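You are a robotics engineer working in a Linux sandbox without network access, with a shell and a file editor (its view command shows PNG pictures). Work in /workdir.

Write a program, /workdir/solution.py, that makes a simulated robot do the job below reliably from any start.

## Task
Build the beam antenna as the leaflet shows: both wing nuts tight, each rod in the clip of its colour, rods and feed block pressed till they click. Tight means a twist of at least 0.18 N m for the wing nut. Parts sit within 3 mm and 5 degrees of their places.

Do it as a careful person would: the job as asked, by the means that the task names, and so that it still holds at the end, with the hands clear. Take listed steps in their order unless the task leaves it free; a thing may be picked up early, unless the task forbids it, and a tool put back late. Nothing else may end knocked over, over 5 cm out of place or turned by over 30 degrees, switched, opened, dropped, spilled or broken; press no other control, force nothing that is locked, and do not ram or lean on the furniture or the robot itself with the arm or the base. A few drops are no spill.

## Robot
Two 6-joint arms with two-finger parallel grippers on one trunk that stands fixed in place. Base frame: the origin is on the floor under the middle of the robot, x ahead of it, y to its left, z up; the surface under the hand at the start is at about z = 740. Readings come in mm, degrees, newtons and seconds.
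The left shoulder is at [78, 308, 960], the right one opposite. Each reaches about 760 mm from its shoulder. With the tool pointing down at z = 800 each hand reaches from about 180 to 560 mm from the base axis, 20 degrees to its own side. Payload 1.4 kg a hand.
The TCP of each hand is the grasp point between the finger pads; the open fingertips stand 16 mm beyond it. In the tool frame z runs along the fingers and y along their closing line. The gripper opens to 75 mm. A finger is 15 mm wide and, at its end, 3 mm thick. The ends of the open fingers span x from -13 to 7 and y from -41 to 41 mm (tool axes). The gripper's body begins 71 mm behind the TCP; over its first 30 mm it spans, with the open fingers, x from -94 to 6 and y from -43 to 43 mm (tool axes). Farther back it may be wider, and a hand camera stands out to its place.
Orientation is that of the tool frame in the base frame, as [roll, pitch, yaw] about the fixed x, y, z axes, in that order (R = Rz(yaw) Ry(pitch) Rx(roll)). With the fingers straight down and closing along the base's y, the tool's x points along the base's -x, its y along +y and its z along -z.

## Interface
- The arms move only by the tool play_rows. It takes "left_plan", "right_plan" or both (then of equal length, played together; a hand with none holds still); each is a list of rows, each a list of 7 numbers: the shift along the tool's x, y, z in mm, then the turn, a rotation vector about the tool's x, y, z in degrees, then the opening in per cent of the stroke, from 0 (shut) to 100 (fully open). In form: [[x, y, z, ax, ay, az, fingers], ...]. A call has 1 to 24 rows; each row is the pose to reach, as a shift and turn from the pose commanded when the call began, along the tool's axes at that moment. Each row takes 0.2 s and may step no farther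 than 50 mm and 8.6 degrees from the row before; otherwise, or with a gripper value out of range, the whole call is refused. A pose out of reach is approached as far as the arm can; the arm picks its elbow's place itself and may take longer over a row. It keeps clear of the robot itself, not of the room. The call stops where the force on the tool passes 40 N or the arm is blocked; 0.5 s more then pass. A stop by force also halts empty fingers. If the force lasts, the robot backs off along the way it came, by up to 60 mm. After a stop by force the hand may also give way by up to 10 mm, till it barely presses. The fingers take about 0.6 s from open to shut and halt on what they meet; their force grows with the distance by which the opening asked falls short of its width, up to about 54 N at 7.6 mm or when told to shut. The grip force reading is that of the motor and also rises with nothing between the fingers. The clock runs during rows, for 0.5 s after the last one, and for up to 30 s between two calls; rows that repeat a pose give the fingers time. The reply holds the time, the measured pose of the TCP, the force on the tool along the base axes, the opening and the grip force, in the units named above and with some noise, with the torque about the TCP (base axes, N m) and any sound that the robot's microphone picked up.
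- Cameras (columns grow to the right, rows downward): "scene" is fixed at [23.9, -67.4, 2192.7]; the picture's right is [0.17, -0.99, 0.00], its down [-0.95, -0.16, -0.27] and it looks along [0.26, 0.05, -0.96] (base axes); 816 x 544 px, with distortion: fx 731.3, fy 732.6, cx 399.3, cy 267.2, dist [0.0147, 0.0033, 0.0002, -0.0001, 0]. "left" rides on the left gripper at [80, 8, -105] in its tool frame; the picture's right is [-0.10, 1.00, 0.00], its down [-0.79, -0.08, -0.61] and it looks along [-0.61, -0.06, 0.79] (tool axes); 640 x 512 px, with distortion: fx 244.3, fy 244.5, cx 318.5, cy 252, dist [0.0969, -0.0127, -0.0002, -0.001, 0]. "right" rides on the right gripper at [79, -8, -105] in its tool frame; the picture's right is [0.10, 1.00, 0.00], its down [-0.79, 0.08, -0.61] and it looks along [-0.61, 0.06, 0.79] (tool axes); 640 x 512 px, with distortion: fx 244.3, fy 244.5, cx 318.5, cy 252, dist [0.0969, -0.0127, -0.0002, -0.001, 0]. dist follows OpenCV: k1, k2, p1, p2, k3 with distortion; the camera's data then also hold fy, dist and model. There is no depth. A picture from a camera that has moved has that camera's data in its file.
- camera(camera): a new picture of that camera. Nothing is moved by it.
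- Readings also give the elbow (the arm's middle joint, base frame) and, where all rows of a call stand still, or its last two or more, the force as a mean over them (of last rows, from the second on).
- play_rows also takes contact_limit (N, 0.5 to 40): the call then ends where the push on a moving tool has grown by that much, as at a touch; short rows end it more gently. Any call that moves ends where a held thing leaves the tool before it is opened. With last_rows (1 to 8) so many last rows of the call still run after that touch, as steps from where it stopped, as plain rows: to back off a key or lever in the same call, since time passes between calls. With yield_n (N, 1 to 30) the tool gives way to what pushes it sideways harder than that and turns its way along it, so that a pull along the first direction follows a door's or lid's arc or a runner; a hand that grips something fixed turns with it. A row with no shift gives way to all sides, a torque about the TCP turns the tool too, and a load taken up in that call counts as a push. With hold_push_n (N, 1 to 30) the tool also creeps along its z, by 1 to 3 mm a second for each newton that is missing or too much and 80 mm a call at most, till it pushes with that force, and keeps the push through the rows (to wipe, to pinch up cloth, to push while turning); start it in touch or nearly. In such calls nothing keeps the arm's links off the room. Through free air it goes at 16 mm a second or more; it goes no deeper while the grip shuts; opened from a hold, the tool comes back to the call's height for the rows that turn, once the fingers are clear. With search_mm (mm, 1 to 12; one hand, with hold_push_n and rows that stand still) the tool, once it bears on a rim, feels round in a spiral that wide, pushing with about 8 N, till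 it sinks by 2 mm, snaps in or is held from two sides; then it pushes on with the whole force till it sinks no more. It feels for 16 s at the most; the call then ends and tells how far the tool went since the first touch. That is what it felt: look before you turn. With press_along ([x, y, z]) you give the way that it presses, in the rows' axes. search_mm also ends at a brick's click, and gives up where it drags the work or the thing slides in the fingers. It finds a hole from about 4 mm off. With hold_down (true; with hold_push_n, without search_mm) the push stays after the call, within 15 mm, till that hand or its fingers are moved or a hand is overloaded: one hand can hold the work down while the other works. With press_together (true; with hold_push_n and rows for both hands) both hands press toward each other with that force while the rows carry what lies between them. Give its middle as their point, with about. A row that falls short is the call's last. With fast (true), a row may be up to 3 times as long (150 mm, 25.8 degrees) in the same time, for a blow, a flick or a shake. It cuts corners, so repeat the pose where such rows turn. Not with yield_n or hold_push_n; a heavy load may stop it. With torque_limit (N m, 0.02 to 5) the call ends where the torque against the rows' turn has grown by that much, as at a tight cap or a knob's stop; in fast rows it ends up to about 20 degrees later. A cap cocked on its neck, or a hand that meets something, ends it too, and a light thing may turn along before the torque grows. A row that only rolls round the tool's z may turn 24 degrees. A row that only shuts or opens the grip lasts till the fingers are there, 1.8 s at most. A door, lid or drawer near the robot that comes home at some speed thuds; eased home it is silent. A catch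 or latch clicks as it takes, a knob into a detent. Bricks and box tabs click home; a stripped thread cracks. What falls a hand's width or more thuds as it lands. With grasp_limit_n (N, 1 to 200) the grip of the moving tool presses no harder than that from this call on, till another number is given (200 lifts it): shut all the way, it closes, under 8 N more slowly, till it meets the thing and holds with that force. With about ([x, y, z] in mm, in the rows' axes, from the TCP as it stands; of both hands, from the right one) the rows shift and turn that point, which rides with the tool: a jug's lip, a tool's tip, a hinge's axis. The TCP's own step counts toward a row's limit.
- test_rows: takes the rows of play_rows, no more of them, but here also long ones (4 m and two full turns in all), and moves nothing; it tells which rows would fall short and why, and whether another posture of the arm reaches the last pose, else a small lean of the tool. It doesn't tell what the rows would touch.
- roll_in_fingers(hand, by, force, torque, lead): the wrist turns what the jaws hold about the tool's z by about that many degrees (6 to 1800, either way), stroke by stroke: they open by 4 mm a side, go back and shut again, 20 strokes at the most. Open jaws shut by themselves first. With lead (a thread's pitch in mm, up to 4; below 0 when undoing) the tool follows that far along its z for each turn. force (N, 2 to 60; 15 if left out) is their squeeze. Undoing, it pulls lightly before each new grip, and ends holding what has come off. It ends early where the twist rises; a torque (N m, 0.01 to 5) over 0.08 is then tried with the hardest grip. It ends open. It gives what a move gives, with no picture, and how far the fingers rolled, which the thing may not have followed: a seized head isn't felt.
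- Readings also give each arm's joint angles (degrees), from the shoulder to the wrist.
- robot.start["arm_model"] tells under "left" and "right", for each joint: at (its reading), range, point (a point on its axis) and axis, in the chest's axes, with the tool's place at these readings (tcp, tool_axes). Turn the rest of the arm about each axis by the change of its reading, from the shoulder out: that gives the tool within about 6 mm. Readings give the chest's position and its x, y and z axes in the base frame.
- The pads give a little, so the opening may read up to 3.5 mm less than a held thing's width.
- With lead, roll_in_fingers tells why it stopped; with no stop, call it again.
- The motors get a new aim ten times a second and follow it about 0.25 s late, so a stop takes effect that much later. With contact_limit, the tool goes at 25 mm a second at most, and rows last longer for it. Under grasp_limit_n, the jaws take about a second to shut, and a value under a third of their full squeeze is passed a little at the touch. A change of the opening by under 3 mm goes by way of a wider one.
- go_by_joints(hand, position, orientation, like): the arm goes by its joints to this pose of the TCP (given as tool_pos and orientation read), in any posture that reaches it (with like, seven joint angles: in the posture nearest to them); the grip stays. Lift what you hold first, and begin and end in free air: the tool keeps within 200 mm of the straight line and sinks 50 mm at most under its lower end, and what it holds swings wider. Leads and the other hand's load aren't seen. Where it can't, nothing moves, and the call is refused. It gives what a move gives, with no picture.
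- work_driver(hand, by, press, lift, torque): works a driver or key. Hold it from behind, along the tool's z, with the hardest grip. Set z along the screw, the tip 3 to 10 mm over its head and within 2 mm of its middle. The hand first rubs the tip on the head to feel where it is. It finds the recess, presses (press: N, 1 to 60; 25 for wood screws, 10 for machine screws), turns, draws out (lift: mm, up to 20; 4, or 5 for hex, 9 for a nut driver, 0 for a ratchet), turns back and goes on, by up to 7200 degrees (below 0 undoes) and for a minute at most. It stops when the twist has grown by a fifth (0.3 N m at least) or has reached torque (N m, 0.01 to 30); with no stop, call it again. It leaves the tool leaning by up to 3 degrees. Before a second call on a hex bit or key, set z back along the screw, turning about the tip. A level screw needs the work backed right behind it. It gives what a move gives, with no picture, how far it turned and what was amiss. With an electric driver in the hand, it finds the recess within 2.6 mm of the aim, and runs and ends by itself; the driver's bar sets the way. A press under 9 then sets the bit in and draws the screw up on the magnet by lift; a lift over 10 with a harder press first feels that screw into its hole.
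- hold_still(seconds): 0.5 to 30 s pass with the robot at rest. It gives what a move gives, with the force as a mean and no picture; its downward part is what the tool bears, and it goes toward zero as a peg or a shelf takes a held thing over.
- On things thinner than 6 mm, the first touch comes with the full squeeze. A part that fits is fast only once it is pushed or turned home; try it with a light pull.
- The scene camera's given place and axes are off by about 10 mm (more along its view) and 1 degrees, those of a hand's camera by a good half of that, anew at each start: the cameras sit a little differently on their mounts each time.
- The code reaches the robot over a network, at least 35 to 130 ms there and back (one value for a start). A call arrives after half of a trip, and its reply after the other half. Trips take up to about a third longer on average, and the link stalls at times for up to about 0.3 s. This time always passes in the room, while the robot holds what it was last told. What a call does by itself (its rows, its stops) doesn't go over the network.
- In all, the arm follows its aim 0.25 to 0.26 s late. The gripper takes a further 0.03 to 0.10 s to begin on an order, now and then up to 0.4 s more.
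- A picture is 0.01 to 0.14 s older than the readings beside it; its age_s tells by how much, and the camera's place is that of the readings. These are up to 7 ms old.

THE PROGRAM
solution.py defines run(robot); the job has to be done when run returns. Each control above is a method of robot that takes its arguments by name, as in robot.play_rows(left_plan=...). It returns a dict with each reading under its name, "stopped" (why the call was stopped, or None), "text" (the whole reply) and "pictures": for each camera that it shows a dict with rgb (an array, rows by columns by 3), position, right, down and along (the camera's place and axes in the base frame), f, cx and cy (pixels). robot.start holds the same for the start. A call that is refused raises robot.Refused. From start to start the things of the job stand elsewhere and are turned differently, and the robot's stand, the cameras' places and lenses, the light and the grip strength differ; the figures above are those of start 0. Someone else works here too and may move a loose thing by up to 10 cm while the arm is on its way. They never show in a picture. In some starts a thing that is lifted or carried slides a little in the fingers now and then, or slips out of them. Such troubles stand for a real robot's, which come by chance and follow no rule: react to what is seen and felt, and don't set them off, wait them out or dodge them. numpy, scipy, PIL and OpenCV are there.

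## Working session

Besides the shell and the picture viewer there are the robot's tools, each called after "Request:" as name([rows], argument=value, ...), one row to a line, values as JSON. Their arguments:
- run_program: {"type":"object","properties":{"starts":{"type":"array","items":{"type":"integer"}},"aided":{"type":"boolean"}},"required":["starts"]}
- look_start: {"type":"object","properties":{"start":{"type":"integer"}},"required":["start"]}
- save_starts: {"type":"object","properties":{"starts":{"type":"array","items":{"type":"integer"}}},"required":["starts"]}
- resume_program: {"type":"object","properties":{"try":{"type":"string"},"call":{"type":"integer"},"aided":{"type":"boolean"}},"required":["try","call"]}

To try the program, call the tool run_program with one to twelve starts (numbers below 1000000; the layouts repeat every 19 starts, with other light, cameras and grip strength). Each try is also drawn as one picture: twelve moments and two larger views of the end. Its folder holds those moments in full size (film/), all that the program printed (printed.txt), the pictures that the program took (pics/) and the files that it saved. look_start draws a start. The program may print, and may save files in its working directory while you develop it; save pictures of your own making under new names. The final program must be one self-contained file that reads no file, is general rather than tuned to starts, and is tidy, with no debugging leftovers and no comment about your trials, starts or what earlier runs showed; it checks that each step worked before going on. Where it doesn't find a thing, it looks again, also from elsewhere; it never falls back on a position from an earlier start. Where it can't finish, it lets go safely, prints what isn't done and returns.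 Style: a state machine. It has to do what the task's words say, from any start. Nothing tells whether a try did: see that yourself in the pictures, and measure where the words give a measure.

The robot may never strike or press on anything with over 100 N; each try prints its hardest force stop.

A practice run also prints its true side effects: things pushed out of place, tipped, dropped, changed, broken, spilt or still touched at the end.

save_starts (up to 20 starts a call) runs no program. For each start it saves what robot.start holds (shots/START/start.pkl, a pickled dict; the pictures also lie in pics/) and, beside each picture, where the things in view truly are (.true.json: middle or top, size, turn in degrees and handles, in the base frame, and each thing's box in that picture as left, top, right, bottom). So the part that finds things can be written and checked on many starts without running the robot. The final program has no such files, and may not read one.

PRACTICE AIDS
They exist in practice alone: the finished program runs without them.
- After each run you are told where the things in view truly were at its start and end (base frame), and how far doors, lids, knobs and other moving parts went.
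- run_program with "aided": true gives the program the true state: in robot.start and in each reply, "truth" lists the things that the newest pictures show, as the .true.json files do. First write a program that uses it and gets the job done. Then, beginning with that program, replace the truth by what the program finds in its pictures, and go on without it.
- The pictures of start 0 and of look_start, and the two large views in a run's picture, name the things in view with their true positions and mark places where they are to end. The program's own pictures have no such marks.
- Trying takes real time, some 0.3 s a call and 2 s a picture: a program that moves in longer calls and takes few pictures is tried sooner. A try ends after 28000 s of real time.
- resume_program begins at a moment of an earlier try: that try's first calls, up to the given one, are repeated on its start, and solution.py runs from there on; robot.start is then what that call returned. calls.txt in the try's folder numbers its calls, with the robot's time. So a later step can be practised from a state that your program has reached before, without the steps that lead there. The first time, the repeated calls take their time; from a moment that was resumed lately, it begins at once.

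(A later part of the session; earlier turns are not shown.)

```bash
cd /workdir && cat src/e_chain.py src/f_board.py
```

```text
# ---------------------------------------------------------------------------- arm geometry


def wrap(degrees):
    return (degrees + 180) % 360 - 180


class Chain:
    """The joints of one arm as its readings describe them, in the robot's base frame."""

    # Points of the hand, and how far the robot keeps each from its cross beam and from the shoulder.
    OUTLINE = np.array([(0, -38, 12, 1), (0, 38, 12, 1), (84, 0, -119, 1), (-40, -13, -69, 1), (-40, 13, -69, 1),
                        (-45, 0, -167, 1)])
    BERTHS = np.array([36, 36, 52, 96, 96, 73])

    def __init__(self, model, chest):
        used = [i for i, (low, high) in enumerate(model["range"]) if high > low]
        self.used, self.at, self.limits = used, np.array(model["at"])[used], np.array(model["range"])[used]
        self.points, self.axes = np.array(model["point"])[used] + chest, unit(np.array(model["axis"])[used])
        self.home = frame(model["tool_axes"][0], model["tool_axes"][2], np.array(model["tcp"]) + chest)
        self.wrist = self.points[5] + self.axes[5] * ((self.points[4] - self.points[5]) @ self.axes[5])

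    def forward(self, joints):
        """For rows of joint angles: the tool's poses, and each joint's axis and a point on it."""
        turns = np.radians(np.atleast_2d(joints) - self.at)
        T = np.tile(np.eye(4), (len(turns), 1, 1))
        axes, points = [], []
        for axis, point, t in zip(self.axes, self.points, turns.T):
            axes.append(T[:, :3, :3] @ axis)
            points.append(T[:, :3, :3] @ point + T[:, :3, 3])
            K = cross(np.eye(3), axis)
            step = np.tile(np.eye(4), (len(turns), 1, 1))
            step[:, :3, :3] += np.sin(t)[:, None, None] * K + (1 - np.cos(t))[:, None, None] * (K @ K)
            step[:, :3, 3] = point - step[:, :3, :3] @ point
            T = T @ step
        return T @ self.home, np.stack(axes, 1), np.stack(points, 1)

    def solve(self, poses):
        """The elbow-up joint angles for rows of poses. Out of reach, the elbow's angle falls below its range."""
        def flat(v, radial):
            return (v * radial).sum(-1) + 1j * v[..., 2]

        normal, base = self.axes[1], self.points[0]
        ahead = cross(normal, Z)
        shoulder, elbow, hinge, wrist = (flat(p - base, ahead) for p in (*self.points[1:4], self.wrist))
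        upper, fore, link, along = elbow - shoulder, hinge - elbow, wrist - hinge, self.home[:3, 2]
        goal = poses[:, :3, :3] @ carry(inverse(self.home), self.wrist) + poses[:, :3, 3] - base
        radial = unit(goal * [1, 1, 0])
        pitch = np.exp(1j * np.angle(flat(poses[:, :3, 2], radial) / flat(along, ahead)))
        span = flat(goal, radial) - link * pitch - shoulder
        cosine = (abs(span) ** 2 - abs(upper) ** 2 - abs(fore) ** 2) / (2 * abs(upper * fore))
        bend = np.angle(fore / upper) + np.arccos(cosine.clip(-1, 1))
        lift = -np.angle(span / (upper + fore * np.exp(-1j * bend)))
        swing = np.angle((radial[:, 0] + 1j * radial[:, 1]) / (ahead[0] + 1j * ahead[1])) * self.axes[0, 2]
        lean = np.arcsin((poses[:, :3, 2] * cross(Z, radial)).sum(1).clip(-1, 1)) - np.arcsin(along @ normal)
        pin = flat(self.axes[4], ahead) * pitch
        pin = np.einsum("nij,ni->nj", poses[:, :3, :3], pin.real[:, None] * radial + pin.imag[:, None] * Z)
        roll = np.radians(heading(self.axes[4] @ self.home[:3, :3])) - np.arctan2(pin[:, 1], pin[:, 0])
        joints = wrap(self.at + np.degrees(np.column_stack([
            swing, lift, bend, -np.angle(pitch) - lift - bend, lean * np.sign(cross(self.axes[4], along) @ normal),
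            roll * np.sign(self.axes[5] @ along)])))
        joints[:, 2] -= 200 * np.maximum(cosine - 1, 0)
        return joints

    def room(self, joints):
        """How many degrees each posture has left to a limit, to a stretched elbow or to the robot's own body."""
        low, high = self.limits.T
        room = np.minimum(joints - np.maximum(low, [-180, -180, 30, -180, 15, -180]),
                          np.minimum(high, [180, 180, 180, 180, 165, 180]) - joints).min(-1)
        tools = self.forward(joints[room > -6])[0]
        x, y, z = tools[:, :3].transpose(1, 0, 2) @ self.OUTLINE.T - self.points[0][:, None, None]
        gaps = np.minimum(np.hypot(np.maximum(x - 80, 0), np.maximum(z + 77, 0)), np.hypot(x, y) - 37) - self.BERTHS
        room[room > -6] = np.minimum(room[room > -6], gaps.min(1) / 2 - 2)
        return room

    def weights(self, joints):
        """Roughly the torque that gravity puts on each joint, in N m."""
        tool, axes, points = self.forward(joints)
        hand = tool[:, :3, :3] @ [-44, 0, -120] + tool[:, :3, 3]
        torque = np.zeros((len(tool), 6))
        for weight, place, count in ((7.8, points[:, 2], 2), (8.8, points[:, 3], 3), (8.8, hand, 6)):
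            torque[:, :count] += (axes * cross(place[:, None] - points, -weight * Z)).sum(2)[:, :count] / 1000
        return torque


def differences(A, B):
    turns = Rotation.from_matrix(A[:, :3, :3] @ B[:, :3, :3].transpose(0, 2, 1)).as_rotvec()
    return np.c_[A[:, :3, 3] - B[:, :3, 3], np.degrees(turns)]


class Calibration:
    """Where a hand and its camera truly are on the bench, learnt from the pictures.

    The unknowns, six each: the arm's stand; each joint's offset, sag, backlash and scale; the camera's mount.
    """

    DOUBT = np.r_[25, 25, 12, 1.2, 1.2, 2.5, [2] * 6, 0.1, 0.3, 0.3, 0.7, 0.7, 0.7, [0.06] * 6, [1] * 6,
                  5, 4, 6, 0.6, 0.6, 0.6]
    USUAL = np.r_[[0] * 18, -0.17, -0.03, -0.03, -0.03, -0.06, -0.03, [0] * 12]
    GRAIN = np.diag([0.15, 0.15, 0.15, 0.04, 0.04, 0.04]) ** 2

    def __init__(self, chain, stand, mount):
        self.chain, self.given_stand, self.given_mount = chain, stand @ shift(chain.points[0]), mount
        self.values, self.covariance = self.USUAL.copy(), np.diag(self.DOUBT ** 2)
        self.sights, self.glances = [], []

    @property
    def stand(self):
        return nudge(self.given_stand, self.values[:6]) @ shift(-self.chain.points[0])

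    @property
    def mount(self):
        return nudge(self.given_mount, self.values[30:])

    @property
    def usual_errors(self):
        return self.errors(np.array([0, 60, 80, 40, 90, 0.0]), 0)[0]

    def terms(self, joints, slack):
        joints = np.atleast_2d(joints)
        return np.stack([np.ones_like(joints), self.chain.weights(joints), np.clip(slack / 0.2, -1, 1) + 0 * joints,
                         (joints - [0, 40, 90, 40, 90, 0]) / 100], 1)

    def errors(self, joints, slack):
        return (self.terms(joints, slack) * self.values[6:30].reshape(4, 6)).sum(1)

    def tools(self, joints, slack=0.0):
        return self.stand @ self.chain.forward(joints + self.errors(joints, slack))[0]

    def joints(self, poses, slack=0.0):
        """The readings at which the tool truly has these poses."""
        true = self.chain.solve(inverse(self.stand) @ poses)
        return true - self.errors(true - self.errors(true, slack), slack)

    def cameras(self, joints, slack):
        """The camera's poses, and how they change with the unknowns."""
        stand, terms = self.stand, self.terms(joints, slack)
        tool, axes, points = self.chain.forward(joints + (terms * self.values[6:30].reshape(4, 6)).sum(1))
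        tool, axes, points = stand @ tool, axes @ stand[:3, :3].T, carry(stand, points)
        camera = tool @ self.mount
        eye = camera[:, None, :3, 3]
        J = np.zeros((len(camera), 36, 6))
        J[:, :6] = np.eye(6)
        J[:, 3:6, :3] = np.radians(cross(np.eye(3), eye - points[:, :1]))
        turns = np.concatenate([np.radians(cross(axes, eye - points)), axes], 2)
        J[:, 6:30] = (terms[..., None] * turns[:, None]).reshape(-1, 24, 6)
        J[:, 30:33, :3] = J[:, 33:, 3:] = tool[:, :3, :3].transpose(0, 2, 1)
        return camera, J.transpose(0, 2, 1)

    def expect(self, joints, slack):
        camera, J = self.cameras(joints, slack)
        return camera[0], J[0] @ self.covariance @ J[0].T + 6 * self.GRAIN

    def trust(self, information):
        return information @ np.linalg.inv(2 * np.eye(6) + self.GRAIN @ information)

    def add_sight(self, joints, slack, camera, information):
        """A picture of the board put the camera at this pose on the bench."""
        self.sights.append((joints, slack, camera, self.trust(information)))
        self.update()

    def add_glance(self, mount, information):
        """A picture of the fingers put the camera at this pose in the tool frame."""
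        self.glances.append((mount, self.trust(information) / (1 + len(self.glances) / 4)))
        self.update()

    def update(self):
        for _ in range(3):
            H = np.diag(1 / self.DOUBT ** 2)
            pull = H @ (self.USUAL - self.values)
            rows = [(difference(mount, self.mount), np.eye(36)[30:], W) for mount, W in self.glances]
            if self.sights:
                joints, slack, seen, trust = (np.array(part) for part in zip(*self.sights))
                camera, J = self.cameras(joints, slack)
                rows += zip(differences(seen, camera), J, trust)
            for off, J, W in rows:
                misfit = off @ np.linalg.solve(np.eye(6) + W @ J @ self.covariance @ J.T, W) @ off
                W = W / (1 + misfit / 25)
                H, pull = H + J.T @ W @ J, pull + J.T @ W @ off
            covariance = np.linalg.inv(H)
            self.values = self.values + covariance @ pull
        self.covariance = covariance


# ---------------------------------------------------------------------------- finding the board


def hide_hand(view, tool, opening, margin):
    """Marks the pixels that the camera's own hand covers."""
    mask = np.zeros(view.blind.shape, np.uint8)
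    for corners in hand_shape(round(opening)).corners:
        outline = cv2.convexHull(view.pixels(carry(tool, corners)).astype(np.int32))
        cv2.fillConvexPoly(mask, outline, 1)
    view.blind = cv2.dilate(mask, np.ones((2 * margin + 1,) * 2, np.uint8)) > 0


class MatPixels:
    """A picture's pixels that show the pale blue mat, and those of the table round it."""

    def __init__(self, view, middle):
        tones = cv2.GaussianBlur(view.rgb, (0, 0), 1.5).astype(np.float32) + 4
        red, green, blue = np.log(tones).transpose(2, 0, 1)
        colours = np.dstack([blue - red, 2 * green - red - blue, tones.mean(2)])
        grid = np.stack(np.meshgrid(np.arange(-200, 200, 8.0), np.arange(-500, 500, 8.0), [MAT]), -1).reshape(-1, 3)
        pixels = view.pixels(grid + middle)
        seen = view.sample(colours, np.vstack([pixels[view.shows(pixels)], view.lens[:2, 2]]))
        seen = seen[seen[:, 2] >= 0.55 * np.percentile(seen[:, 2], 80)]
        usual = np.median(seen[seen[:, 0] >= np.percentile(seen[:, 0], 65, method="lower")], axis=0)
        off = colours - usual
        clear = (colours[..., 2] > 0.4 * usual[2]) & ~view.blind
        mat = clear & (off[..., 0] > -0.08) & (off[..., 0] < 0.15) & (abs(off[..., 1]) < 0.1)
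        mat = cv2.morphologyEx(mat.astype(np.uint8), cv2.MORPH_OPEN, np.ones((5, 5), np.uint8))
        table = (clear & (off[..., 0] < -0.3)).astype(np.uint8)
        near = np.ones((31, 31), np.uint8)
        groups = [mat, mat & cv2.dilate(table, near), table & cv2.dilate(mat, near)]
        groups = [np.argwhere(group)[:, ::-1] for group in groups]
        groups = [group[np.linspace(0, len(group) - 1, min(len(group), 400)).astype(int)] for group in groups]
        self.inside = np.repeat([1, 1, -1], [len(group) for group in groups])
        self.rays = view.rays(np.vstack(groups)) @ view.pose[:3, :3] if len(self.inside) else np.zeros((0, 3))

    def misfit(self, cameras, tolerance):
        """For rows of camera poses on the bench: how many pixels would fall on the wrong side of the mat's edge."""
        rays = self.rays @ cameras[:, :3, :3].transpose(0, 2, 1)
        eye = cameras[:, None, :3, 3]
        spots = eye[..., :2] + rays[..., :2] * (MAT - eye[..., 2:]) / np.minimum(rays[..., 2:], -1e-3)
        wrong = np.maximum(np.maximum(MAT_LOW - spots, spots - MAT_HIGH).max(2) * self.inside, 0)
        return (wrong / (wrong + tolerance)).sum(1)


def find_stand(views):
    """Roughly the robot's base frame on the bench, from pictures whose poses are in the base frame."""
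    pixels = [MatPixels(view, np.array([480, 0, 0])) for view in views]
    best = np.array([500.0, 0, 0])
    for steps, counts in (((40, 40, 1), (5, 10, 0)), ((12, 12, 3), (3, 3, 3))):
        trials = best + np.array(list(itertools.product(*(range(-n, n + 1) for n in counts)))) * steps
        stands = np.array([turn(-yaw * Z) @ shift(-x, -y, 0) for x, y, yaw in trials])
        cost = sum(p.misfit(stands @ view.pose, 40) for p, view in zip(pixels, views)) + trials[:, 2] ** 2
        best = trials[cost.argmin()]
    return stands[cost.argmin()]


def find_board(view, doubt):
    """Locates a camera whose pose is only roughly known: first by the mat, then by the fixture's edges."""
    pixels, given, random = MatPixels(view, np.zeros(3)), view.pose, np.random.default_rng(0)
    mean, scatter = np.zeros(6), doubt
    for tolerance in np.geomspace(40, 4, 12):
        steps = random.multivariate_normal(mean, scatter, 200)
        cameras = np.tile(given, (len(steps), 1, 1))
        cameras[:, :3, :3] = Rotation.from_rotvec(steps[:, 3:], degrees=True).as_matrix() @ given[:3, :3]
        cameras[:, :3, 3] += steps[:, :3]
        cost = pixels.misfit(cameras, tolerance) + (steps @ np.linalg.inv(doubt) * steps).sum(1)
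        best = steps[cost.argsort()[:25]]
        mean, scatter = best.mean(0), 0.3 * scatter + np.cov(best.T)
    view.pose = nudge(given, mean)
    starts = np.vstack([np.zeros(6), random.multivariate_normal(np.zeros(6), scatter + doubt / 100, 4)])
    eye = view.pose[:3, 3]
    results = [fit(FIXTURE, nudge(shift(eye), start) @ shift(-eye), [view], doubt, (12, 8, 5, 3, 2), (), np.eye(4),
                   600, eye) for start in starts]
    board = max(results, key=lambda result: result[1])[0]
    view.pose = given
    return inverse(board) @ nudge(given, mean)


# ---------------------------------------------------------------------------- the bench


def shape_of(name):
    return SHAPES[name.split()[0]]


def part_balls(name, pose):
    cloud = shape_of(name).cloud
    cloud = cloud[np.unique(np.floor(cloud / 4).astype(int), axis=0, return_index=True)[1]]
    return np.c_[carry(pose, cloud), np.full(len(cloud), 1.0)]


def ground(points, margin=2):
    """The height of the mat or the table under these points."""
    inside = ((points[..., :2] > MAT_LOW - margin) & (points[..., :2] < MAT_HIGH + margin)).all(-1)
    return np.where(inside, MAT, TABLE)


def headroom(points):
    """How far these points are from the ground, and from the zones behind and beside the board that are kept free."""
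    x, y, z = points[..., 0], abs(points[..., 1]), points[..., 2]
    behind = np.maximum.reduce([0.58 * (z - TABLE) - 0.81 * (x - 178), y - 250, z - 1010])
    beside = np.maximum.reduce([495 - y, 0.7 * (z - 822 - (y - 495)), z - 875])
    return np.minimum.reduce([z - ground(points), behind, beside])


class Obstacles:
    """Surface points that the hand and its load must keep clear of."""

    FAR = 16.0

    def __init__(self, clouds):
        points = np.vstack(clouds)
        self.tree, self.top = cKDTree(points, balanced_tree=False), points[:, 2].max()

    def clearance(self, poses, balls, floor=True):
        """For rows of poses: the least gap that these balls leave, up to FAR."""
        poses = np.reshape(poses, (-1, 4, 4))
        points = balls[:, :3] @ poses[:, :3, :3].transpose(0, 2, 1) + poses[:, None, :3, 3]
        radius = np.broadcast_to(balls[:, 3], points.shape[:2])
        gaps = np.minimum(headroom(points) - radius if floor else np.full(radius.shape, self.FAR), self.FAR)
        for low, high in ((-9, 6), (6, 15), (15, 50)):
            near = (radius > low) & (radius <= high) & (points[..., 2] - radius < self.top + self.FAR)
            distance = self.tree.query(points[near], eps=0.05, distance_upper_bound=high + self.FAR)[0]
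            gaps[near] = np.minimum(gaps[near], distance - radius[near])
        return gaps.min(1)

    def shortfall(self, pose, balls, corners):
        """By how much these balls come nearer to things than they should, shifted from a pose by way of these corners."""
        corners = np.vstack([np.zeros(3), corners])
        gone = np.r_[0, np.cumsum(np.linalg.norm(np.diff(corners, axis=0), axis=1))]
        steps = np.arange(0, gone[-1] + 1, 3)
        shifts = np.column_stack([np.interp(steps, gone, column) for column in corners.T])
        gaps = self.clearance([shift(step) @ pose for step in shifts], balls, False)
        return max(0, (np.minimum(4, gaps[0] - 1.5 + 0.15 * steps) - gaps).max())


class Bench:
    """What is known of the bench: where the boom lies, what is on it, and where the loose parts are."""

    BOOM_DOUBT = np.diag([0.6, 1.5, 0.1, 0.02, 0.2, 0.1]) ** 2

    def __init__(self):
        self.boom, self.assembly = np.eye(4), BOOM
        self.mounted, self.loose = {}, {}

    def mount(self, name, seat):
        """Notes a part as sitting on the boom, at a pose in the boom's frame; None takes it off."""
        self.loose.pop(name, None)
        self.mounted = {key: pose for key, pose in {**self.mounted, name: seat}.items() if pose is not None}
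        self.assembly = joined([(BOOM, np.eye(4)), *((shape_of(key), pose) for key, pose in self.mounted.items())])

    def parts(self, without=None):
        return [(shape_of(name), pose) for name, pose in self.loose.items() if name != without]

    def things(self, without=None):
        return [(BOARD, np.eye(4)), (self.assembly, self.boom), *self.parts(without)]

    def obstacles(self, without=None, more=()):
        return Obstacles([carry(pose, shape.cloud) for shape, pose in [*self.things(without), *more]])

    def locate(self, view, doubt, reaches, others, start=None):
        """Finds a picture's camera by the board and the boom, which may have slid in its cradle.

        Gives the camera's pose, the share of edges found, the information on the camera, and the boom's pose.
        """
        eye = view.pose[:3, 3]
        moved = np.eye(4) if start is None else view.pose @ inverse(start)
        lever = lever_matrix(eye - BOOM.middle)
        play = lever @ self.BOOM_DOUBT @ lever.T
        covariance = np.block([[doubt, doubt], [doubt, doubt + play]])
        rest = shift(carry(self.boom, BOOM.middle) * [1, 1, 0]) @ turn(heading(self.boom[:3, 0]) * Z)
        (board, boom), found, information = fit_together(
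            [BOARD, self.assembly], [moved, moved @ rest], [np.eye(4), rest], [view], covariance, eye, reaches,
            [*others, *self.parts()], 450)
        on_boom = information[6:, 6:]
        information = information[:6, :6] + np.linalg.solve(np.eye(6) + on_boom @ play, on_boom)
        found = np.concatenate(found)
        return inverse(board) @ view.pose, found.sum() / (len(found) + 10), information, inverse(board) @ boom
```

```bash
cd /workdir && cat src/d_things.py && cat src/f_parts.py
```

```text
# ---------------------------------------------------------------------------- the kit and the hand

TABLE, MAT, BOOM_TOP, CLIP_TOP, STUD_TOP = 740.0, 752.0, 785.7, 794.0, 797.2
MAT_LOW, MAT_HIGH = np.array([-195.0, -430.0]), np.array([145.0, 430.0])
STUDS = (218.0, 160.0)
CLIPS = {"black": 116, "white": 64, "brown": 22, "red": -22, "orange": -68, "yellow": -116, "green": -166, "blue": -218}
LENGTHS = {"black": 176, "white": 164, "brown": 154, "red": 150, "orange": 146, "yellow": 142, "green": 138,
           "blue": 134}
HOLDERS = list(itertools.product((-130, -60, 10, 80), (-338, 338)))
STROKE = 75.0


def board_shape():
    """The work board with its cradle, holders, rails and pegs."""
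    shape = Shape(2.5)
    for side in (-1, 1):
        for y in (189, 0, -191):
            shape.box((side * 16.3 - 5.4, y - 9, MAT), (side * 16.3 + 5.4, y + 9, 777.5), 0.8)
        shape.box((-14.6, side * 240.45 - 3.05, MAT), (14.6, side * 240.45 + 3.05, 777.1), 0.8)
    for place in HOLDERS:
        shape.socket(place, (11.15, 12.1), (6.8, 7.8), MAT, 763.5)
    shape.socket((-143, -140), (11.2, 9.2), (6.8, 4.7), MAT, 763.6)
    for y in (158, 122):
        shape.box((-165, y - 5, MAT), (-121, y + 5, 765.3), 0.8)
    for y in (35, -40):
        shape.cylinder((-143, y, MAT), (-143, y, 759.8), 2.2, (False, True))
    shape.spacing = 8
    shape.box([*MAT_LOW, TABLE], [*MAT_HIGH, MAT], foot=False)
    return shape.done()


def boom_shape():
    shape = Shape(2.5)
    shape.box((-9.6, -234.3, 765.7), (9.6, 234.3, BOOM_TOP))
    for y in CLIPS.values():
        shape.socket((0, y), (10.15, 9.2), (7.05, 6.0), BOOM_TOP, 794.3)
        shape.box((-10.15, y - 9.2, 771.8), (10.15, y + 9.2, BOOM_TOP), edges=False)
        for side in (-1, 1):
            shape.edge((side * 10.15, y - 9.2, 771.8), (side * 10.15, y + 9.2, 771.8), side * X, -Z)
            for end in (-1, 1):
                corner = np.array([side * 10.15, y + end * 9.2, 0])
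                shape.edge(corner + 771.8 * Z, corner + BOOM_TOP * Z, side * X, end * Y)
    for y in STUDS:
        shape.cylinder((0, y, BOOM_TOP), (0, y, STUD_TOP), 2.6, (False, True))
    return shape.done()


def rod_shape(colour):
    """A rod along y, on its plug."""
    shape = Shape(1.5)
    shape.box((-10, -14, 8), (10, 14, 23.8), 1.2)
    shape.box((-5.9, -6.9, 0), (5.9, 6.9, 8.5))
    if colour == "white":
        shape.socket((0, 0), (6.9, 8.95), (5.2, 7.2), 23.8, 31.8)
    shape.spacing = 3
    for side in (-1, 1):
        shape.cylinder((0, side * 14, 15.8), (0, side * LENGTHS[colour] / 2, 15.8), 3, (False, True))
    return shape.done()


def feed_shape():
    shape = Shape(1.5)
    shape.box((-10, -15, 7), (10, 15, 23), 1.5)
    shape.box((-4, -6, 0), (4, 6, 7.5))
    shape.cylinder((0, 0, 23), (0, 0, 30.6), 3.2, (False, True))
    return shape.done()


def nut_shape():
    """A wing nut with its wings along x."""
    shape = Shape(1.0)
    shape.cylinder((0, 0, 0), (0, 0, 9.1), 6)
    shape.circle(9.1 * Z, Z, 3, hole=True)
    shape.circle(0 * Z, -Z, 3, hole=True)
    wing = [(5, 1.45), (9.6, 4.05), (15.9, 11.3), (15.6, 19.1), (10.8, 19.7), (5, 9.05)]
    for side in (-1, 1):
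        shape.plate([(side * x, z) for x, z in wing], 1.3, range(5))
    return shape.done()


def bracket_shape():
    """The mast bracket with its holes along x."""
    shape = Shape(2.0)
    shape.box((-42, -17.9, 0), (42, 17.9, 4.2))
    for x in (-29, 29):
        shape.circle(np.array([x, 0, 4.2]), Z, 3.7, hole=True)
        shape.circle(np.array([x, 0, 0]), -Z, 3.7, hole=True)
    shape.box((-7.3, -17, 2.5), (7.3, 17, 12), 1.5, foot=False)
    shape.spacing = 4
    for x in (-4.9, -3.3, -0.8, 0.8, 3.3, 4.9):
        shape.edge((x, -15, 12.3), (x, 15, 12.3), Z, Z)
    return shape.done()


# Cross-sections of a finger: z, front and back x, and inner and outer y from its pad.
FINGER = [(16, 5.7, -3.8, 0, 2.75), (8, 6.2, -11.2, 0, 4.15), (-2, 6, -20.7, 0.3, 5.6), (-20, 7.3, -34.7, 1.1, 9.8),
          (-38, 6.5, -44, 2.4, 18.7), (-55, 6.5, -75, 3, 24.5), (-71, 6, -94, 3, 24.5)]


def finger_rings(opening, side):
    return [np.array([(x, side * (opening / 2 + y), z)
                      for x, y in ((front, outer), (front, inner), (back, inner), (back, inner + 2))])
            for z, front, back, inner, outer in FINGER]


@functools.lru_cache(maxsize=64)
def hand_shape(opening):
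    """The fingers and the gripper's body, in the tool frame."""
    shape = Shape(1.5)
    for side in (-1, 1):
        rings = finger_rings(opening, side)
        shape.edge(rings[0][0], rings[0][1], X, Z, count=2)
        shape.edge(rings[0][1], rings[0][2], -side * Y, Z)
        for k, (a, b) in enumerate(zip(rings, rings[1:])):
            if k < 4:
                shape.edge(a[0], b[0], X, unit(side * Y + 0.5 * Z - 0.3 * X))
                shape.edge(a[1], b[1], X, -side * Y)
                shape.edge(a[2], b[2], -X, -side * Y)
            shape.solid(np.vstack([a, b]))
    shape.box((-94, -50, -105), (8, 50, -54), edges=False)
    shape.box((-80, -38, -170), (-5, 38, -100), edges=False)
    return shape.done()


@functools.lru_cache(maxsize=64)
def hand_balls(opening):
    """Balls (x, y, z, radius) that cover the hand, with more to spare the farther they are from the fingertips."""
    balls, table = [], np.array(FINGER, float)[::-1]
    for z in (14.7, 12, 9, 5.5, 1.5, -3, -8.5, -15, -23, -32, -42, -53, -65):
        front, back, inner, outer = (np.interp(z, table[:, 0], column) for column in table[:, 1:].T)
        for share in np.linspace(0, 1, int((front - back) / (3 + 0.11 * (16 - z))) + 1):
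            half = np.interp(share, (0, 1), ((outer - inner) / 2, 1.2))
            x = np.interp(share, (0, 1), (front - (outer - inner) / 2, back + 1.2))
            balls += [(x, side * (opening / 2 + inner + half), z, half + 0.05 * (16 - z)) for side in (-1, 1)]
    balls += [(x, y, -83, 15) for x in (-84, -64, -44, -24, -4) for y in (-33, -16, 0, 16, 33)]
    balls += [(0, y, -62, 11) for y in (-36, -18, 0, 18, 36)]
    balls += [(85, y, -112, 15) for y in (-8, 8)] + [(x, 0, -115, 11) for x in (5, 20, 35, 50, 65)]
    balls += [(-44, 0, z, radius) for z, radius in ((-115, 38), (-150, 42), (-190, 48), (-230, 48))]
    return np.array(balls)


BOARD, BOOM = board_shape(), boom_shape()
FIXTURE = joined([(BOARD, np.eye(4)), (BOOM, np.eye(4))])
SHAPES = {**{colour: rod_shape(colour) for colour in CLIPS}, "feed": feed_shape(), "nut": nut_shape(),
          "bracket": bracket_shape()}


# ---------------------------------------------------------------------------- finding the parts

AREA = np.array([[-235.0, -490], [225, 490]])


def kind_of(name):
    return "rod" if name in CLIPS else name.split()[0]


def leaning(down):
    """The pose in which this direction of a part points down."""
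    down = unit(np.array(down, float))
    return inverse(frame(Y if abs(down[0]) > 0.9 else X, -down))


RESTS = {"rod": [leaning(down) for down in (-Z, X, Z)],
         "feed": [leaning(down) for down in (-Z, X, Y, (0.55, 0, 0.83))],
         "nut": [leaning(down) for down in (-Z, Y, (0, 0.92, 0.39), (0.77, 0, -0.64), Z)],
         "bracket": [leaning(down) for down in (-Z, Y, (0.22, 0, 0.97))]}
HUB = np.array(list(itertools.product((-8, 8), (-12, -9, 9, 12), (11, 16, 21))), float)
HUES = {"brown": 196, "red": 220, "orange": 173, "yellow": 142, "green": 78, "blue": -11, "feed": 281}
RARITY = {"rod": (0, 0.01, 0.03), "feed": (0, 0.02, 0.05), "nut": (0, 0.02, 0.08), "bracket": (0, 0.1, 0.05)}
CORES = {"rod": 15.8 * Z, "feed": 15 * Z, "nut": 8 * Z, "bracket": 4 * Z}


@dataclasses.dataclass
class Sighting:
    """A part that was recognised, how well it matched, and by how much it beat other ways of lying."""
    name: str
    pose: np.ndarray
    score: float
    margin: float = 0.0

    @property
    def sure(self):
        return self.score > 0.58 and self.margin > 0.08


def mark_odd(view, bench):
    """Notes how unlike the bare mat or table each pixel is, from 1 to 255, or 0 where that cannot be told."""
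    red, green, blue = np.log(cv2.GaussianBlur(view.rgb.astype(np.float32), (0, 0), 1) + 10).transpose(2, 0, 1)
    light, hue = (red + green + blue) / 3, np.dstack([blue - red, 2 * green - red - blue])
    high, wide = light.shape
    grid = np.stack(np.meshgrid(np.arange(0, wide, 8) + 3.5, np.arange(0, high, 8) + 3.5), -1)
    spots = [cv2.resize(view.on_level(grid, z).reshape(*grid.shape[:2], 3).astype(np.float32), (wide, high))[..., :2]
             for z in (MAT, TABLE)]
    top, foot = (np.maximum(MAT_LOW - spot, spot - MAT_HIGH).max(2) for spot in spots)
    view.blind = view.blind | view.covered([(bench.assembly, bench.boom)], 2)
    free = ~(view.blind | view.covered([(BOARD, np.eye(4))], 2) | (grown(top < 0, 2) & grown(top > 0, 2)))
    free &= ((top < 0) | ~grown(foot < 0, 2)) & (spots[1][..., 0] > AREA[0, 0])
    slope = cv2.erode(cv2.dilate(np.hypot(*np.gradient(light)), np.ones((5, 5))), np.ones((7, 7)))
    view.odd, view.white = np.zeros(light.shape, np.uint8), None
    for zone, sample, tolerance in ((top < 0, top < -3, (0.1, 0.1, 0.05)), (top > 0, (top > 3) & (foot < 35), (0.25, 0.2, 0.1))):
        lights, hues = light[sample & free][::5], hue[sample & free][::5]
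        if len(lights) < 60:
            continue
        usual = np.linalg.norm(hues - np.median(hues, axis=0), axis=1)
        usual = usual <= max(3 * tolerance[0], np.median(usual))
        if view.white is not None:
            usual &= hues[:, 0] < max(view.white[1] - 0.28, np.median(hues[usual, 0]))
            tolerance = np.multiply(tolerance, np.clip((view.white[1] - np.median(hues[:, 0])) / 0.75, 0.5, 1))
        rows = np.c_[lights, hues][usual][np.argsort(lights[usual])]
        curve = np.array([np.median(group, axis=0) for group in np.array_split(rows, 8)])
        view.white = curve[5] if view.white is None else view.white
        off = sum(((hue[..., k] - np.interp(light, curve[:, 0], curve[:, k + 1])) / tolerance[k]) ** 2 for k in (0, 1))
        plain = (zone & free & (off < 0.5)).astype(np.float32)
        level = (cv2.blur(plain * light, (41, 41)) + 0.01 * curve[4, 0]) / (cv2.blur(plain, (41, 41)) + 0.01)
        off += np.maximum((light - level) / 0.22, (level - light) / 0.7) ** 2 + (slope / tolerance[2]) ** 2
        off = off ** 2
        view.odd[zone & free] = (1 + 254 * off / (1 + off))[zone & free]


def filled(views, points):
    """How surely these points lie in something, by all pictures that show them, and the weight of those pictures."""
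    total, weights = np.zeros(points.shape[:-1], np.float32), np.zeros(points.shape[:-1], np.float32)
    for view in views:
        u, v = np.moveaxis(np.rint(view.pixels(points)).astype(int), -1, 0)
        high, wide = view.odd.shape
        odd = view.odd[v.clip(0, high - 1), u.clip(0, wide - 1)] * ((u >= 0) & (u < wide) & (v >= 0) & (v < high))
        weight = (odd > 0) * (250 ** 2 / ((points - view.pose[:3, 3]) ** 2).sum(-1)) ** 2
        total, weights = total + weight * np.log(0.15 + odd / 300), weights + weight
    return (np.exp((total - 0.06) / (weights + 0.06)) - 0.15) / 0.85, weights


def likely_spots(views, area):
    """Where small things stand out from the ground, the clearest first."""
    grid = np.stack(np.meshgrid(*(np.arange(low, high, 3.0) for low, high in area.T), [0], indexing="ij"), -1)[:, :, 0]
    grid[..., 2] = ground(grid)
    inside = np.mean([filled(views, grid + height * Z)[0] for height in (4, 10, 16)], axis=0).astype(np.float32)
    core, body, around = (cv2.GaussianBlur(inside, (0, 0), width) for width in (1.2, 3.5, 13))
    score = (core + body) / 2
    peaks = (score == cv2.dilate(score, np.ones((9, 9), np.uint8))) & (core > 0.3) & (score > 1.1 * around + 0.1)
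    peaks &= (headroom(grid + 12 * Z) > -12) & (abs(grid[..., :2]) > (14, 245)).any(-1)
    return grid[peaks][np.argsort((1.5 * around - score)[peaks])]


def model(kind):
    return SHAPES["blue" if kind == "rod" else kind]


def laid(kind, pose):
    """This pose raised or lowered till the part touches the ground."""
    points = carry(pose, model(kind).cloud)
    return shift(0, 0, (ground(points, -3) - points[:, 2]).max()) @ pose


@functools.lru_cache(maxsize=None)
def templates(kind):
    """For each way that a part may lie: its poses, and for each pose points inside it and a halo round it."""
    shape, core = model(kind), CORES[kind]
    inside = np.vstack([corners.mean(0) + 0.85 * (shape.cloud[shape.within(k)] - corners.mean(0))
                        for k, corners in enumerate(shape.corners)])
    cell = 3 if kind == "nut" else 7
    inside = thinned(inside - core + cell / 2, cell) + core - cell / 2
    if kind == "rod":
        inside = np.vstack([inside[abs(inside[:, 1]) < 14], core + np.outer(np.r_[-65:-17:3, 20:66:3], Y)])
    ring = 6.5 * np.array([[np.cos(t), np.sin(t), 0] for t in np.arange(8) * np.pi / 4])
    groups = []
    for rest in RESTS[kind]:
        leans = {"rod": [a * cross(rest[:3, 1], Z) for a in (-19, -10, 10, 19)],
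                 "bracket": [22 * X, -22 * X, 14 * Y, -14 * Y]}.get(kind)
        for choices in filter(None, ([0 * X], leans)):
            group = []
            for lean in choices:
                lying = turn(lean) @ rest @ shift(-core)
                halo = (carry(lying, thinned(shape.cloud, 4))[:, None] + ring).reshape(-1, 3)
                halo = halo[cKDTree(carry(lying, shape.cloud)[:, :2]).query(halo[:, :2])[0] > 4.2]
                halo = halo[np.linspace(0, len(halo) - 1, len(inside)).astype(int)]
                points = np.vstack([carry(lying, inside), halo, carry(lying, shape.hull)]).astype(np.float32)
                turns = [turn(yaw * Z) for yaw in range(0, 360, 5 if kind == "rod" else 10)]
                group += [(T @ lying, carry(T, points).astype(np.float32)) for T in turns]
            groups.append([choices is not leans, *(np.array(column) for column in zip(*group))])
    return len(inside), groups


def guesses(views, spot, kinds, count):
    """For each kind of part and way of lying, so many poses near this spot that best fit what stands out."""
    reach = 95 if "rod" in kinds else 70
    ticks = [np.arange(-reach, reach + 1, 2.5)] * 2 + [np.arange(0, 66, 2.5)]
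    corner = np.array([spot[0] - reach, spot[1] - reach, TABLE])
    space = filled(views, np.stack(np.meshgrid(*ticks, indexing="ij"), -1) + [spot[0], spot[1], TABLE])[0]
    strides = np.array(space.strides) // space.itemsize
    for kind in kinds:
        half, groups = templates(kind)
        sides = range(-10, 11, 2) if kind == "bracket" else range(-4, 5)
        steps = np.array(list(itertools.product(sides, sides, [0])))
        for flat, poses, points in groups:
            hull = points[:, 2 * half:] + spot * [1, 1, 0]
            middle = np.c_[np.tile(spot[:2], (len(poses), 1)), (ground(hull, -3) - hull[..., 2]).max(1)]
            cells = np.rint((points[:, :2 * half] + middle[:, None] - corner) / 2.5).astype(np.int32) @ strides
            weights = np.repeat([1, -1], half).astype(np.float32) / half
            scores = np.array([space.take(cells + step @ strides, mode="clip") @ weights for step in steps])
            scores -= (0.004 if kind == "bracket" else 0.015) * np.linalg.norm(steps, axis=1)[:, None]
            for _ in range(count * (2 if kind == "feed" else 1)):
                step, k = np.unravel_index(scores.argmax(), scores.shape)
                if scores.max() > 0.25 / count:
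                    yield kind, flat, laid(kind, shift(middle[k] + 2.5 * steps[step]) @ poses[k])
                alike = np.einsum("nij,ij->nj", poses[:, :3, :3], poses[k, :3, :3])
                alike = (abs(alike[:, :2]) > 0.95).all(1) & (alike[:, 2] > 0.95)
                scores[np.ix_(np.linalg.norm(steps - steps[step], axis=1) < (4 if kind == "rod" else 99), alike)] = 0


def other_ways(kind, pose):
    """The poses in which a part would look much the same as in this one."""
    core, length = carry(pose, CORES[kind]), Y if kind in ("rod", "feed") else X
    for rest, half in itertools.product(RESTS[kind], (0, 180)):
        yaw = heading(pose[:3, :3] @ length) - heading(rest[:3, :3] @ length) + half
        if half == 0 or abs(rest[2, 2]) < 0.99:
            yield kind, True, laid(kind, shift(core) @ turn(yaw * Z) @ rest @ shift(-CORES[kind]))


def best_views(views, spot, most=4):
    probes = spot + np.array(list(itertools.product((-18, -6, 6, 18), (-18, -6, 6, 18), [12])))
    weights = np.array([filled([view], probes)[1].mean() for view in views])
    return [views[k] for k in np.argsort(-weights)[:most] if weights[k] > 0.08 * weights.max()]


def colour_at(views, points):
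    """The lightness and the hue that these points show, against those of a grey as light as the mat."""
    rows = [np.zeros((0, 4))]
    for view in views:
        pixels = view.pixels(points)
        if view.white is not None and (seen := view.shows(pixels)).any():
            red, green, blue = np.log(view.sample(view.tones, pixels[seen]).reshape(-1, 3) + 10).T
            tint = np.c_[(red + green + blue) / 3, blue - red, 2 * green - red - blue] - view.white
            rows.append(np.c_[tint, np.maximum(red, blue)])
    rows = np.vstack(rows)
    if not len(rows):
        return np.zeros(3)
    unbleached = rows[rows[:, 3] <= max(np.log(245), np.percentile(rows[:, 3], 25))]
    return np.median(unbleached[:, :3], axis=0) + [0, 0.15, 0.04]


def colour_misfit(colour, name):
    """How badly a colour suits a part; up to 1 is usual."""
    light, strength = colour[0], norm(colour[1:])
    if name in HUES:
        return abs(wrap(heading(colour[1:]) - HUES[name])) / 11 + max(0, 0.42 - strength) / 0.08
    return strength / 0.22 + {"black": max(0, light + 1), "white": max(0, -0.8 - light)}.get(name, 0) / 0.15


def ends_swapped(views, pose):
    """Whether the white rod's purple socket shows where this pose has its plug, or white where it has the socket."""
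    rim = np.array([(x, y, 0) for x in (-6, 6) for y in range(-6, 7, 3)], float)
    wrong = []
    for view, (points, purple) in itertools.product(views, ((rim + 31.8 * Z, True), (rim * [0.8, 0.8, 1], False))):
        points = points[~SHAPES["white"].hides(carry(inverse(pose), view.pose[:3, 3]), points)]
        if len(points) > 4 and (colour := colour_at([view], carry(pose, points))).any():
            wrong.append((colour[2] < -0.25) != purple)
    return np.mean(wrong) if wrong else 0.5


def recognise(views, spot, names, things, obstacles, thorough=False):
    """Which of these parts lies at a spot, and how. None if nothing fits."""
    def tried(kind, flat, pose):
        doubt = [3, 3, 0.6, 1, 1, 5] if flat else [3, 3, 2, 6, 6, 5]
        pose = fit(model(kind), pose, views, doubt, (10, 3), things, most=110)[0]
        inside = carry(pose, thinned(model(kind).cloud, 5))
        colour = colour_at(views, carry(pose, HUB) if kind in ("rod", "feed") else inside)
        misfit, name = min((colour_misfit(colour, name), name) for name in names if kind_of(name) == kind)
        pose, found, _ = fit(shape_of(name), pose, views, [1, 1, 1, 4, 4, 3], (3, 2), things, most=110)
        touch = min(pose[2, 3] - laid(kind, pose)[2, 3], obstacles.tree.query(inside, distance_upper_bound=20)[0].min())
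        empty = 0.55 - filled(views, inside)[0].mean()
        buried = np.any([shape.contains(carry(inverse(place), inside)) for shape, place in things], axis=0).mean()
        hidden = 1 - max(exposure(model(kind), pose, view.pose[:3, 3], things) for view in views)
        flaws = np.maximum([abs(touch) - 1.5, misfit - 1.3, empty, buried - 0.04, hidden - 0.4], 0) @ [0.03, 0.15, 0.6, 1, 0.7]
        flaws += RARITY[kind][np.searchsorted((40, 135), angle(pose[:3, 2], Z))]
        if name == "white":
            flaws += 0.1 * ends_swapped(views, pose)
        return Sighting(name.split()[0], pose, found - flaws)

    colour = colour_at(views, spot + np.array(list(itertools.product((-4, 0, 4), (-4, 0, 4), (10, 16)))))
    kinds = {kind_of(name) for name in names}
    if norm(colour[1:]) > 0.85:
        kinds &= {"rod", "feed"}
    if colour_misfit(colour, "feed") > 3.5:
        kinds -= {"feed"}
    held = [("rod", True, shift(*place, MAT + 3.8)) for place in HOLDERS if norm(spot[:2] - place) < 30]
    starts = [*guesses(views, spot, sorted(kinds), 2 if thorough else 1), *(held if "rod" in kinds else ())]
    results = sorted((tried(*start) for start in starts), key=lambda r: -r.score)
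    if not results or results[0].score < 0.25:
        return None
    random, best = np.random.default_rng(0), results[0]
    for _ in range(3 if thorough else 1):
        close = sorted((r for r in results if r.score > best.score - 0.08), key=lambda r: r.score)
        for kind, result in {kind_of(r.name): r for r in close}.items():
            results += [tried(*start) for start in other_ways(kind, result.pose)]
        for step in random.standard_normal((10 * thorough, 6)) * [6, 6, 0, 10, 10, 4]:
            near = sorted(results, key=lambda r: -r.score)[random.choice([0, 0, 0, 1, 2]) % len(results)]
            kind, core = kind_of(near.name), shift(CORES[kind_of(near.name)])
            results.append(tried(kind, False, laid(kind, nudge(near.pose @ core, step) @ inverse(core))))
        best = max(results, key=lambda r: r.score)
    best.margin = best.score - max([0.3] + [r.score for r in results if kind_of(r.name) != kind_of(best.name)
                                           or angle(r.pose[:3, 2], best.pose[:3, 2]) > 35])
    return best


def find_parts(views, names, bench, area=AREA):
    """Looks for these parts in the pictures.

    Gives the best sighting of each that was seen, and the spots where something else or nothing certain lies.
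    """
    things = [item for item in bench.things() if not any(item[1] is bench.loose.get(name) for name in names)]
    obstacles = Obstacles([carry(pose, shape.cloud) for shape, pose in things])
    for view in views:
        if view.odd is None:
            mark_odd(view, bench)
    holders = [np.array([*place, MAT]) for place in HOLDERS if (area[0] < place).all() and (place < area[1]).all()]
    spots, sightings, doubtful, wanted = list(likely_spots(views, area)), [], [], list(names)
    spots[len(names):len(names)] = holders

    def explained(spot):
        whole = not any(spot is holder for holder in holders)
        return any(np.linalg.norm((carry(pose, shape.cloud if whole else [shape.middle]) - spot)[:, :2], axis=1).min() < 8
                   for shape, pose in things[2:])

    for thorough, queue in ((False, spots), (True, doubtful)):
        for spot in list(queue[:len(wanted) + 4] if thorough else queue[:2 * len(names) + 20]):
            if not wanted or explained(spot):
                continue
            seen = recognise(best_views(views, spot), spot, wanted, things, obstacles, thorough)
            if seen and seen.sure:
                wanted.remove(next(name for name in wanted if name.split()[0] == seen.name))
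                things.append((SHAPES[seen.name], seen.pose))
            elif not thorough and (seen or not any(spot is holder for holder in holders)):
                doubtful.append(spot)
            sightings += [seen] * bool(seen)
    found = {}
    for seen in sorted(sightings, key=lambda r: -r.score - r.sure):
        free = [name for name in names if name.split()[0] == seen.name and name not in found]
        core = carry(seen.pose, CORES[kind_of(seen.name)])
        if free and all(norm(core - carry(r.pose, CORES[kind_of(r.name)])) > 16 for r in found.values()):
            found[free[0]] = seen
    return found, [spot for spot in doubtful if not explained(spot)]
```

```bash
cd /workdir && cat dev/t18.py dev/ed.py dev/drive.py stub.py build.py; cat src/a_geometry.py
```

```text
from t14 import *
def sim(bench,arms,G,n,coming=(),away=None):
    out=''
    for hop in range(4):
        r=Route(G[kind_of(n)],bench,n,coming,away); p=r.pick()
        if not np.isfinite(p.cost): return out+'!pick',False
        fetch=p.before is not p.after and not np.allclose(p.before,p.after) or p.width<7
        out+=f"{p.cost:.1f}{p.arm.side[0]}{'F' if fetch else ''}{p.width:.0f}/{tilts(bench.loose[n]@p.before):.0f}"
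        p.arm.opening=p.width-1; d=r.destination(p.arm,inverse(p.after),.4+hop*.7)
        if d is None: return out+'!dest',False
        if d[1]: return out+f">{tilts(d[0]@p.after):.0f}",True
        P=d[0]; k=kind_of(n); best=min((T for _,f,T in other_ways(k,P)),key=lambda T:norm(rotvec(T@inverse(P))))
        bench.loose[n]=best; out+=f"@{P[0,3]:.0f},{P[1,3]:.0f}{'s' if best[2,2]<.5 else ''} "
        if coming or away is not None: return out,True
    return out+'!loop',False
if __name__=='__main__':
  for s in map(int,sys.argv[1:]):
    bench,arms=setup(s); t0=time.time(); G={k:Grasps(k,arms) for k in RESTS}; out=[]
    for i,n in enumerate(ORDER):
        for j,o in enumerate(ORDER[i+1:],i+1):
            P=bench.loose[o]
            if i and norm((P-bench.boom@seats(n)[0])[:2,3])>280: continue
            g=G[kind_of(o)]; now=g.gripping(P,bench.obstacles(o)).min(); ob=bench.obstacles(o,upcoming(bench,[n])); then=g.gripping(P,ob).min()+(np.inf if covered(o,P,ob,SKY) else 0)
            if then>2 or then>now+.8: out.append(f"[{o}:{now:.1f}>{then:.1f} {sim(bench,arms,G,o,ORDER[i:j])[0]}]")
        o,ok=sim(bench,arms,G,n)
        if not ok or '@' in o or float(o[:3])>1.5: out.append(f"{n}:{o}")
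        bench.mount(n,seats(n)[0]@shift(0,0,-6.2*('nut' in n)))
    print(s,round(time.time()-t0),*out,flush=True)
class F:
    def __init__(s,n):
        import glob; s.p=glob.glob(f'/workdir/src/{n}*.py')[0]; s.s=open(s.p).read()
    def rep(s,a,b):
        assert s.s.count(a)==1,(s.s.count(a),a); s.s=s.s.replace(a,b); return s
    def cut(s,a,b,new):
        assert s.s.count(a)==1,(s.s.count(a),a); i=s.s.index(a); j=s.s.index(b,i); s.s=s.s[:i]+new+s.s[j:]; return s
    def __enter__(s): return s
    def __exit__(s,*e):
        if not e[0]: open(s.p,'w').write(s.s)
"""runs the real state machine with logs and checkpoints"""
from exp import *
import resource
def install(R,stop=None):
    def log(*a):
        if a[0]=='STATE':
            st,b=a[1:]; R.log('==',st.name,b.name if st.name not in('CHOOSE','SEEK') else '',f'cpu {time.process_time():.0f}')
            if st.name in('CHOOSE','TIGHTEN','INSERT','START_NUT','SEEK','CARRY'): save(R,b,st)
            if R.truth and st.name in('CHOOSE','TIGHTEN','INSERT','SEEK') and b.name: R.log('   truth',*truth_of(R,b.name))
            if stop and stop(b,st): raise StopIteration
            return
        if a[0]=='look':
            v=a[-1]; a=a[:-1]; b=R.builder; keep(v,dict(n=R.n,name=b.name,load=b.arm.load,loose=dict(b.bench.loose),boom=b.bench.boom,mounted=dict(b.bench.mounted),opening=b.arm.opening))
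        if a[0] in('TROUBLE','LOST'): R.events.append(f"{R.n}:{a[0][0]} {str(a[1])[:50]}")
        R.log('  ',*a)
    LOG[0]=log; R.events=[]
def truth_of(R,name):
    k={'bracket':'bracket','feed':'feed'}.get(name,name.split()[0]); b=R.origin
    return [((np.array(t['centre'])-b).tolist(),t['yaw'],t['tilt']) for t in R.truth if k in t['name']]
def save(R,b,st):
    tabs={k:(g.places,g.table) for k,g in b.grasps.items()}; r=b.route; views=b.views; d=None
    for g in b.grasps.values(): g.places=g.table=None
    for a in b.arms: a.robot=None; a.reply={k:v for k,v in a.reply.items() if k not in('pictures','truth')}
    b.robot=None; b.views=[]; b.route=r and (r.name,r.early,r.away_from)
    os.makedirs('cp',exist_ok=True); pickle.dump((b,st),open(f'cp/{R.n}.pkl','wb'))
    for k,g in b.grasps.items(): g.places,g.table=tabs[k]
    for a in b.arms: a.robot=R
    b.robot=R; b.route=r; b.views=views
def load_cp(path,R=None):
    b,st=pickle.load(open(path,'rb')); b.robot=R
    for a in b.arms: a.robot=R
    if b.route and b.route[0] in b.todo:
        n,early,away=b.route; b.route=Route(b.grasps[kind_of(n)],b.bench,n,b.todo[:b.todo.index(n)] if early else (),away)
    else: b.route=None
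    return b,st
def driver(resume=None,stop=None):
    def run(robot):
        R=Rec(robot); install(R,stop); s=int(os.getcwd().split('start')[-1]); st=State.LOCATE
        from truth import layout
        R.origin=layout(s)[1]; R.events=[]
        try:
            if resume: b,st=load_cp(f'/workdir/runs/{resume[0]}/cp/{resume[1]}.pkl',R); R.n=resume[1]
            else: b=Builder(R)
            R.builder=b; b.run(st)
        except StopIteration: print('stopped')
        except Exception: R.log(traceback.format_exc()); print(traceback.format_exc()[-400:])
        R.save(); print('cpu',round(time.process_time()),'MB',resource.getrusage(0).ru_maxrss//1024,*R.events[:6],sep=' ')
    return run
import sys; sys.path.insert(0,'/workdir/dev'); from drive import driver; run=driver()
"""concatenates src/*.py into out/solution.py without the note() lines"""
import glob,re,os,ast
s=''.join(open(f).read() for f in sorted(glob.glob('/workdir/src/*.py')))
s=re.sub(r'(?m)^ *note\(.*\n','',s)
os.makedirs('/workdir/out',exist_ok=True); open('/workdir/out/solution.py','w').write(s); tree=ast.parse(s)
words=re.findall(r'\w+',s)
import collections; c=collections.Counter(words)
defs=[n.name for n in ast.walk(tree) if isinstance(n,(ast.FunctionDef,ast.ClassDef))]+[t.id for n in tree.body if isinstance(n,ast.Assign) for x in n.targets for t in ast.walk(x) if isinstance(t,ast.Name)]
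print(len(s.splitlines()),'lines; used once:',[d for d in defs if c[d]<2])
for f in ast.walk(tree):
    if isinstance(f,ast.FunctionDef):
        st={n.id for n in ast.walk(f) if isinstance(n,ast.Name) and isinstance(n.ctx,ast.Store)}|{a.arg for a in f.args.args}; ld={n.id for n in ast.walk(f) if isinstance(n,ast.Name) and isinstance(n.ctx,ast.Load)}
        if u:=st-ld-{'_','self'}: print('unused',f.name,u)
print('long:',[i+1 for i,l in enumerate(s.splitlines()) if len(l)>125])
"""Builds the beam antenna of the leaflet with a two-armed robot.

Lengths are in mm and angles in degrees; a pose is a 4 x 4 matrix in the base frame.
"""
import collections
import copy
import dataclasses
import enum
import functools
import itertools

import cv2
import numpy as np
from scipy.spatial import ConvexHull, cKDTree
from scipy.spatial.transform import Rotation

cv2.setNumThreads(1)

# ---------------------------------------------------------------------------- poses

X, Y, Z = np.eye(3)
DOWN = np.diag([-1.0, 1, -1, 1])


def unit(v):
    return v / np.maximum(np.linalg.norm(v, axis=-1, keepdims=True), 1e-9)


def norm(v):
    return float(np.linalg.norm(v))


def cross(a, b):
    return a[..., [1, 2, 0]] * b[..., [2, 0, 1]] - a[..., [2, 0, 1]] * b[..., [1, 2, 0]]


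def turn(vector, about=None):
    """The turn by a rotation vector, about the origin or a point."""
    T = np.eye(4)
    T[:3, :3] = cv2.Rodrigues(np.radians(np.array(vector, float)))[0]
    if about is not None:
        T[:3, 3] = about - T[:3, :3] @ about
    return T


def shift(*v):
    T = np.eye(4)
    T[:3, 3] = v if len(v) == 3 else v[0]
    return T


def frame(x, z, origin=(0, 0, 0)):
    """The pose with this z axis and an x axis as near to x as it can be."""
    z = unit(np.array(z, float))
    y = unit(cross(z, np.array(x, float)))
    T = shift(origin)
    T[:3, :3] = np.column_stack([cross(y, z), y, z])
    return T


def inverse(T):
    out = np.eye(4)
    out[:3, :3] = T[:3, :3].T
    out[:3, 3] = -T[:3, :3].T @ T[:3, 3]
    return out


def carry(T, points):
    return np.asarray(points, float) @ T[:3, :3].T + T[:3, 3]


def rotvec(T):
    return np.degrees(Rotation.from_matrix(T[:3, :3]).as_rotvec())


def angle(a, b):
    return float(np.degrees(np.arccos(np.clip(unit(a) @ unit(b), -1, 1))))


def heading(v):
    return float(np.degrees(np.arctan2(v[1], v[0])))


def difference(A, B):
    """The shift and the turn (base axes) that take pose B to pose A."""
    return np.r_[A[:3, 3] - B[:3, 3], rotvec(A @ inverse(B))]


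def nudge(T, step):
    """Pose T shifted and turned about its own origin: the reverse of difference."""
    return shift(step[:3]) @ turn(step[3:], T[:3, 3]) @ T


def blend(A, B, share):
    return nudge(A, share * difference(B, A))


def ease(share):
    share = np.clip(share, 0, 1)
    return share * share * (3 - 2 * share)
```

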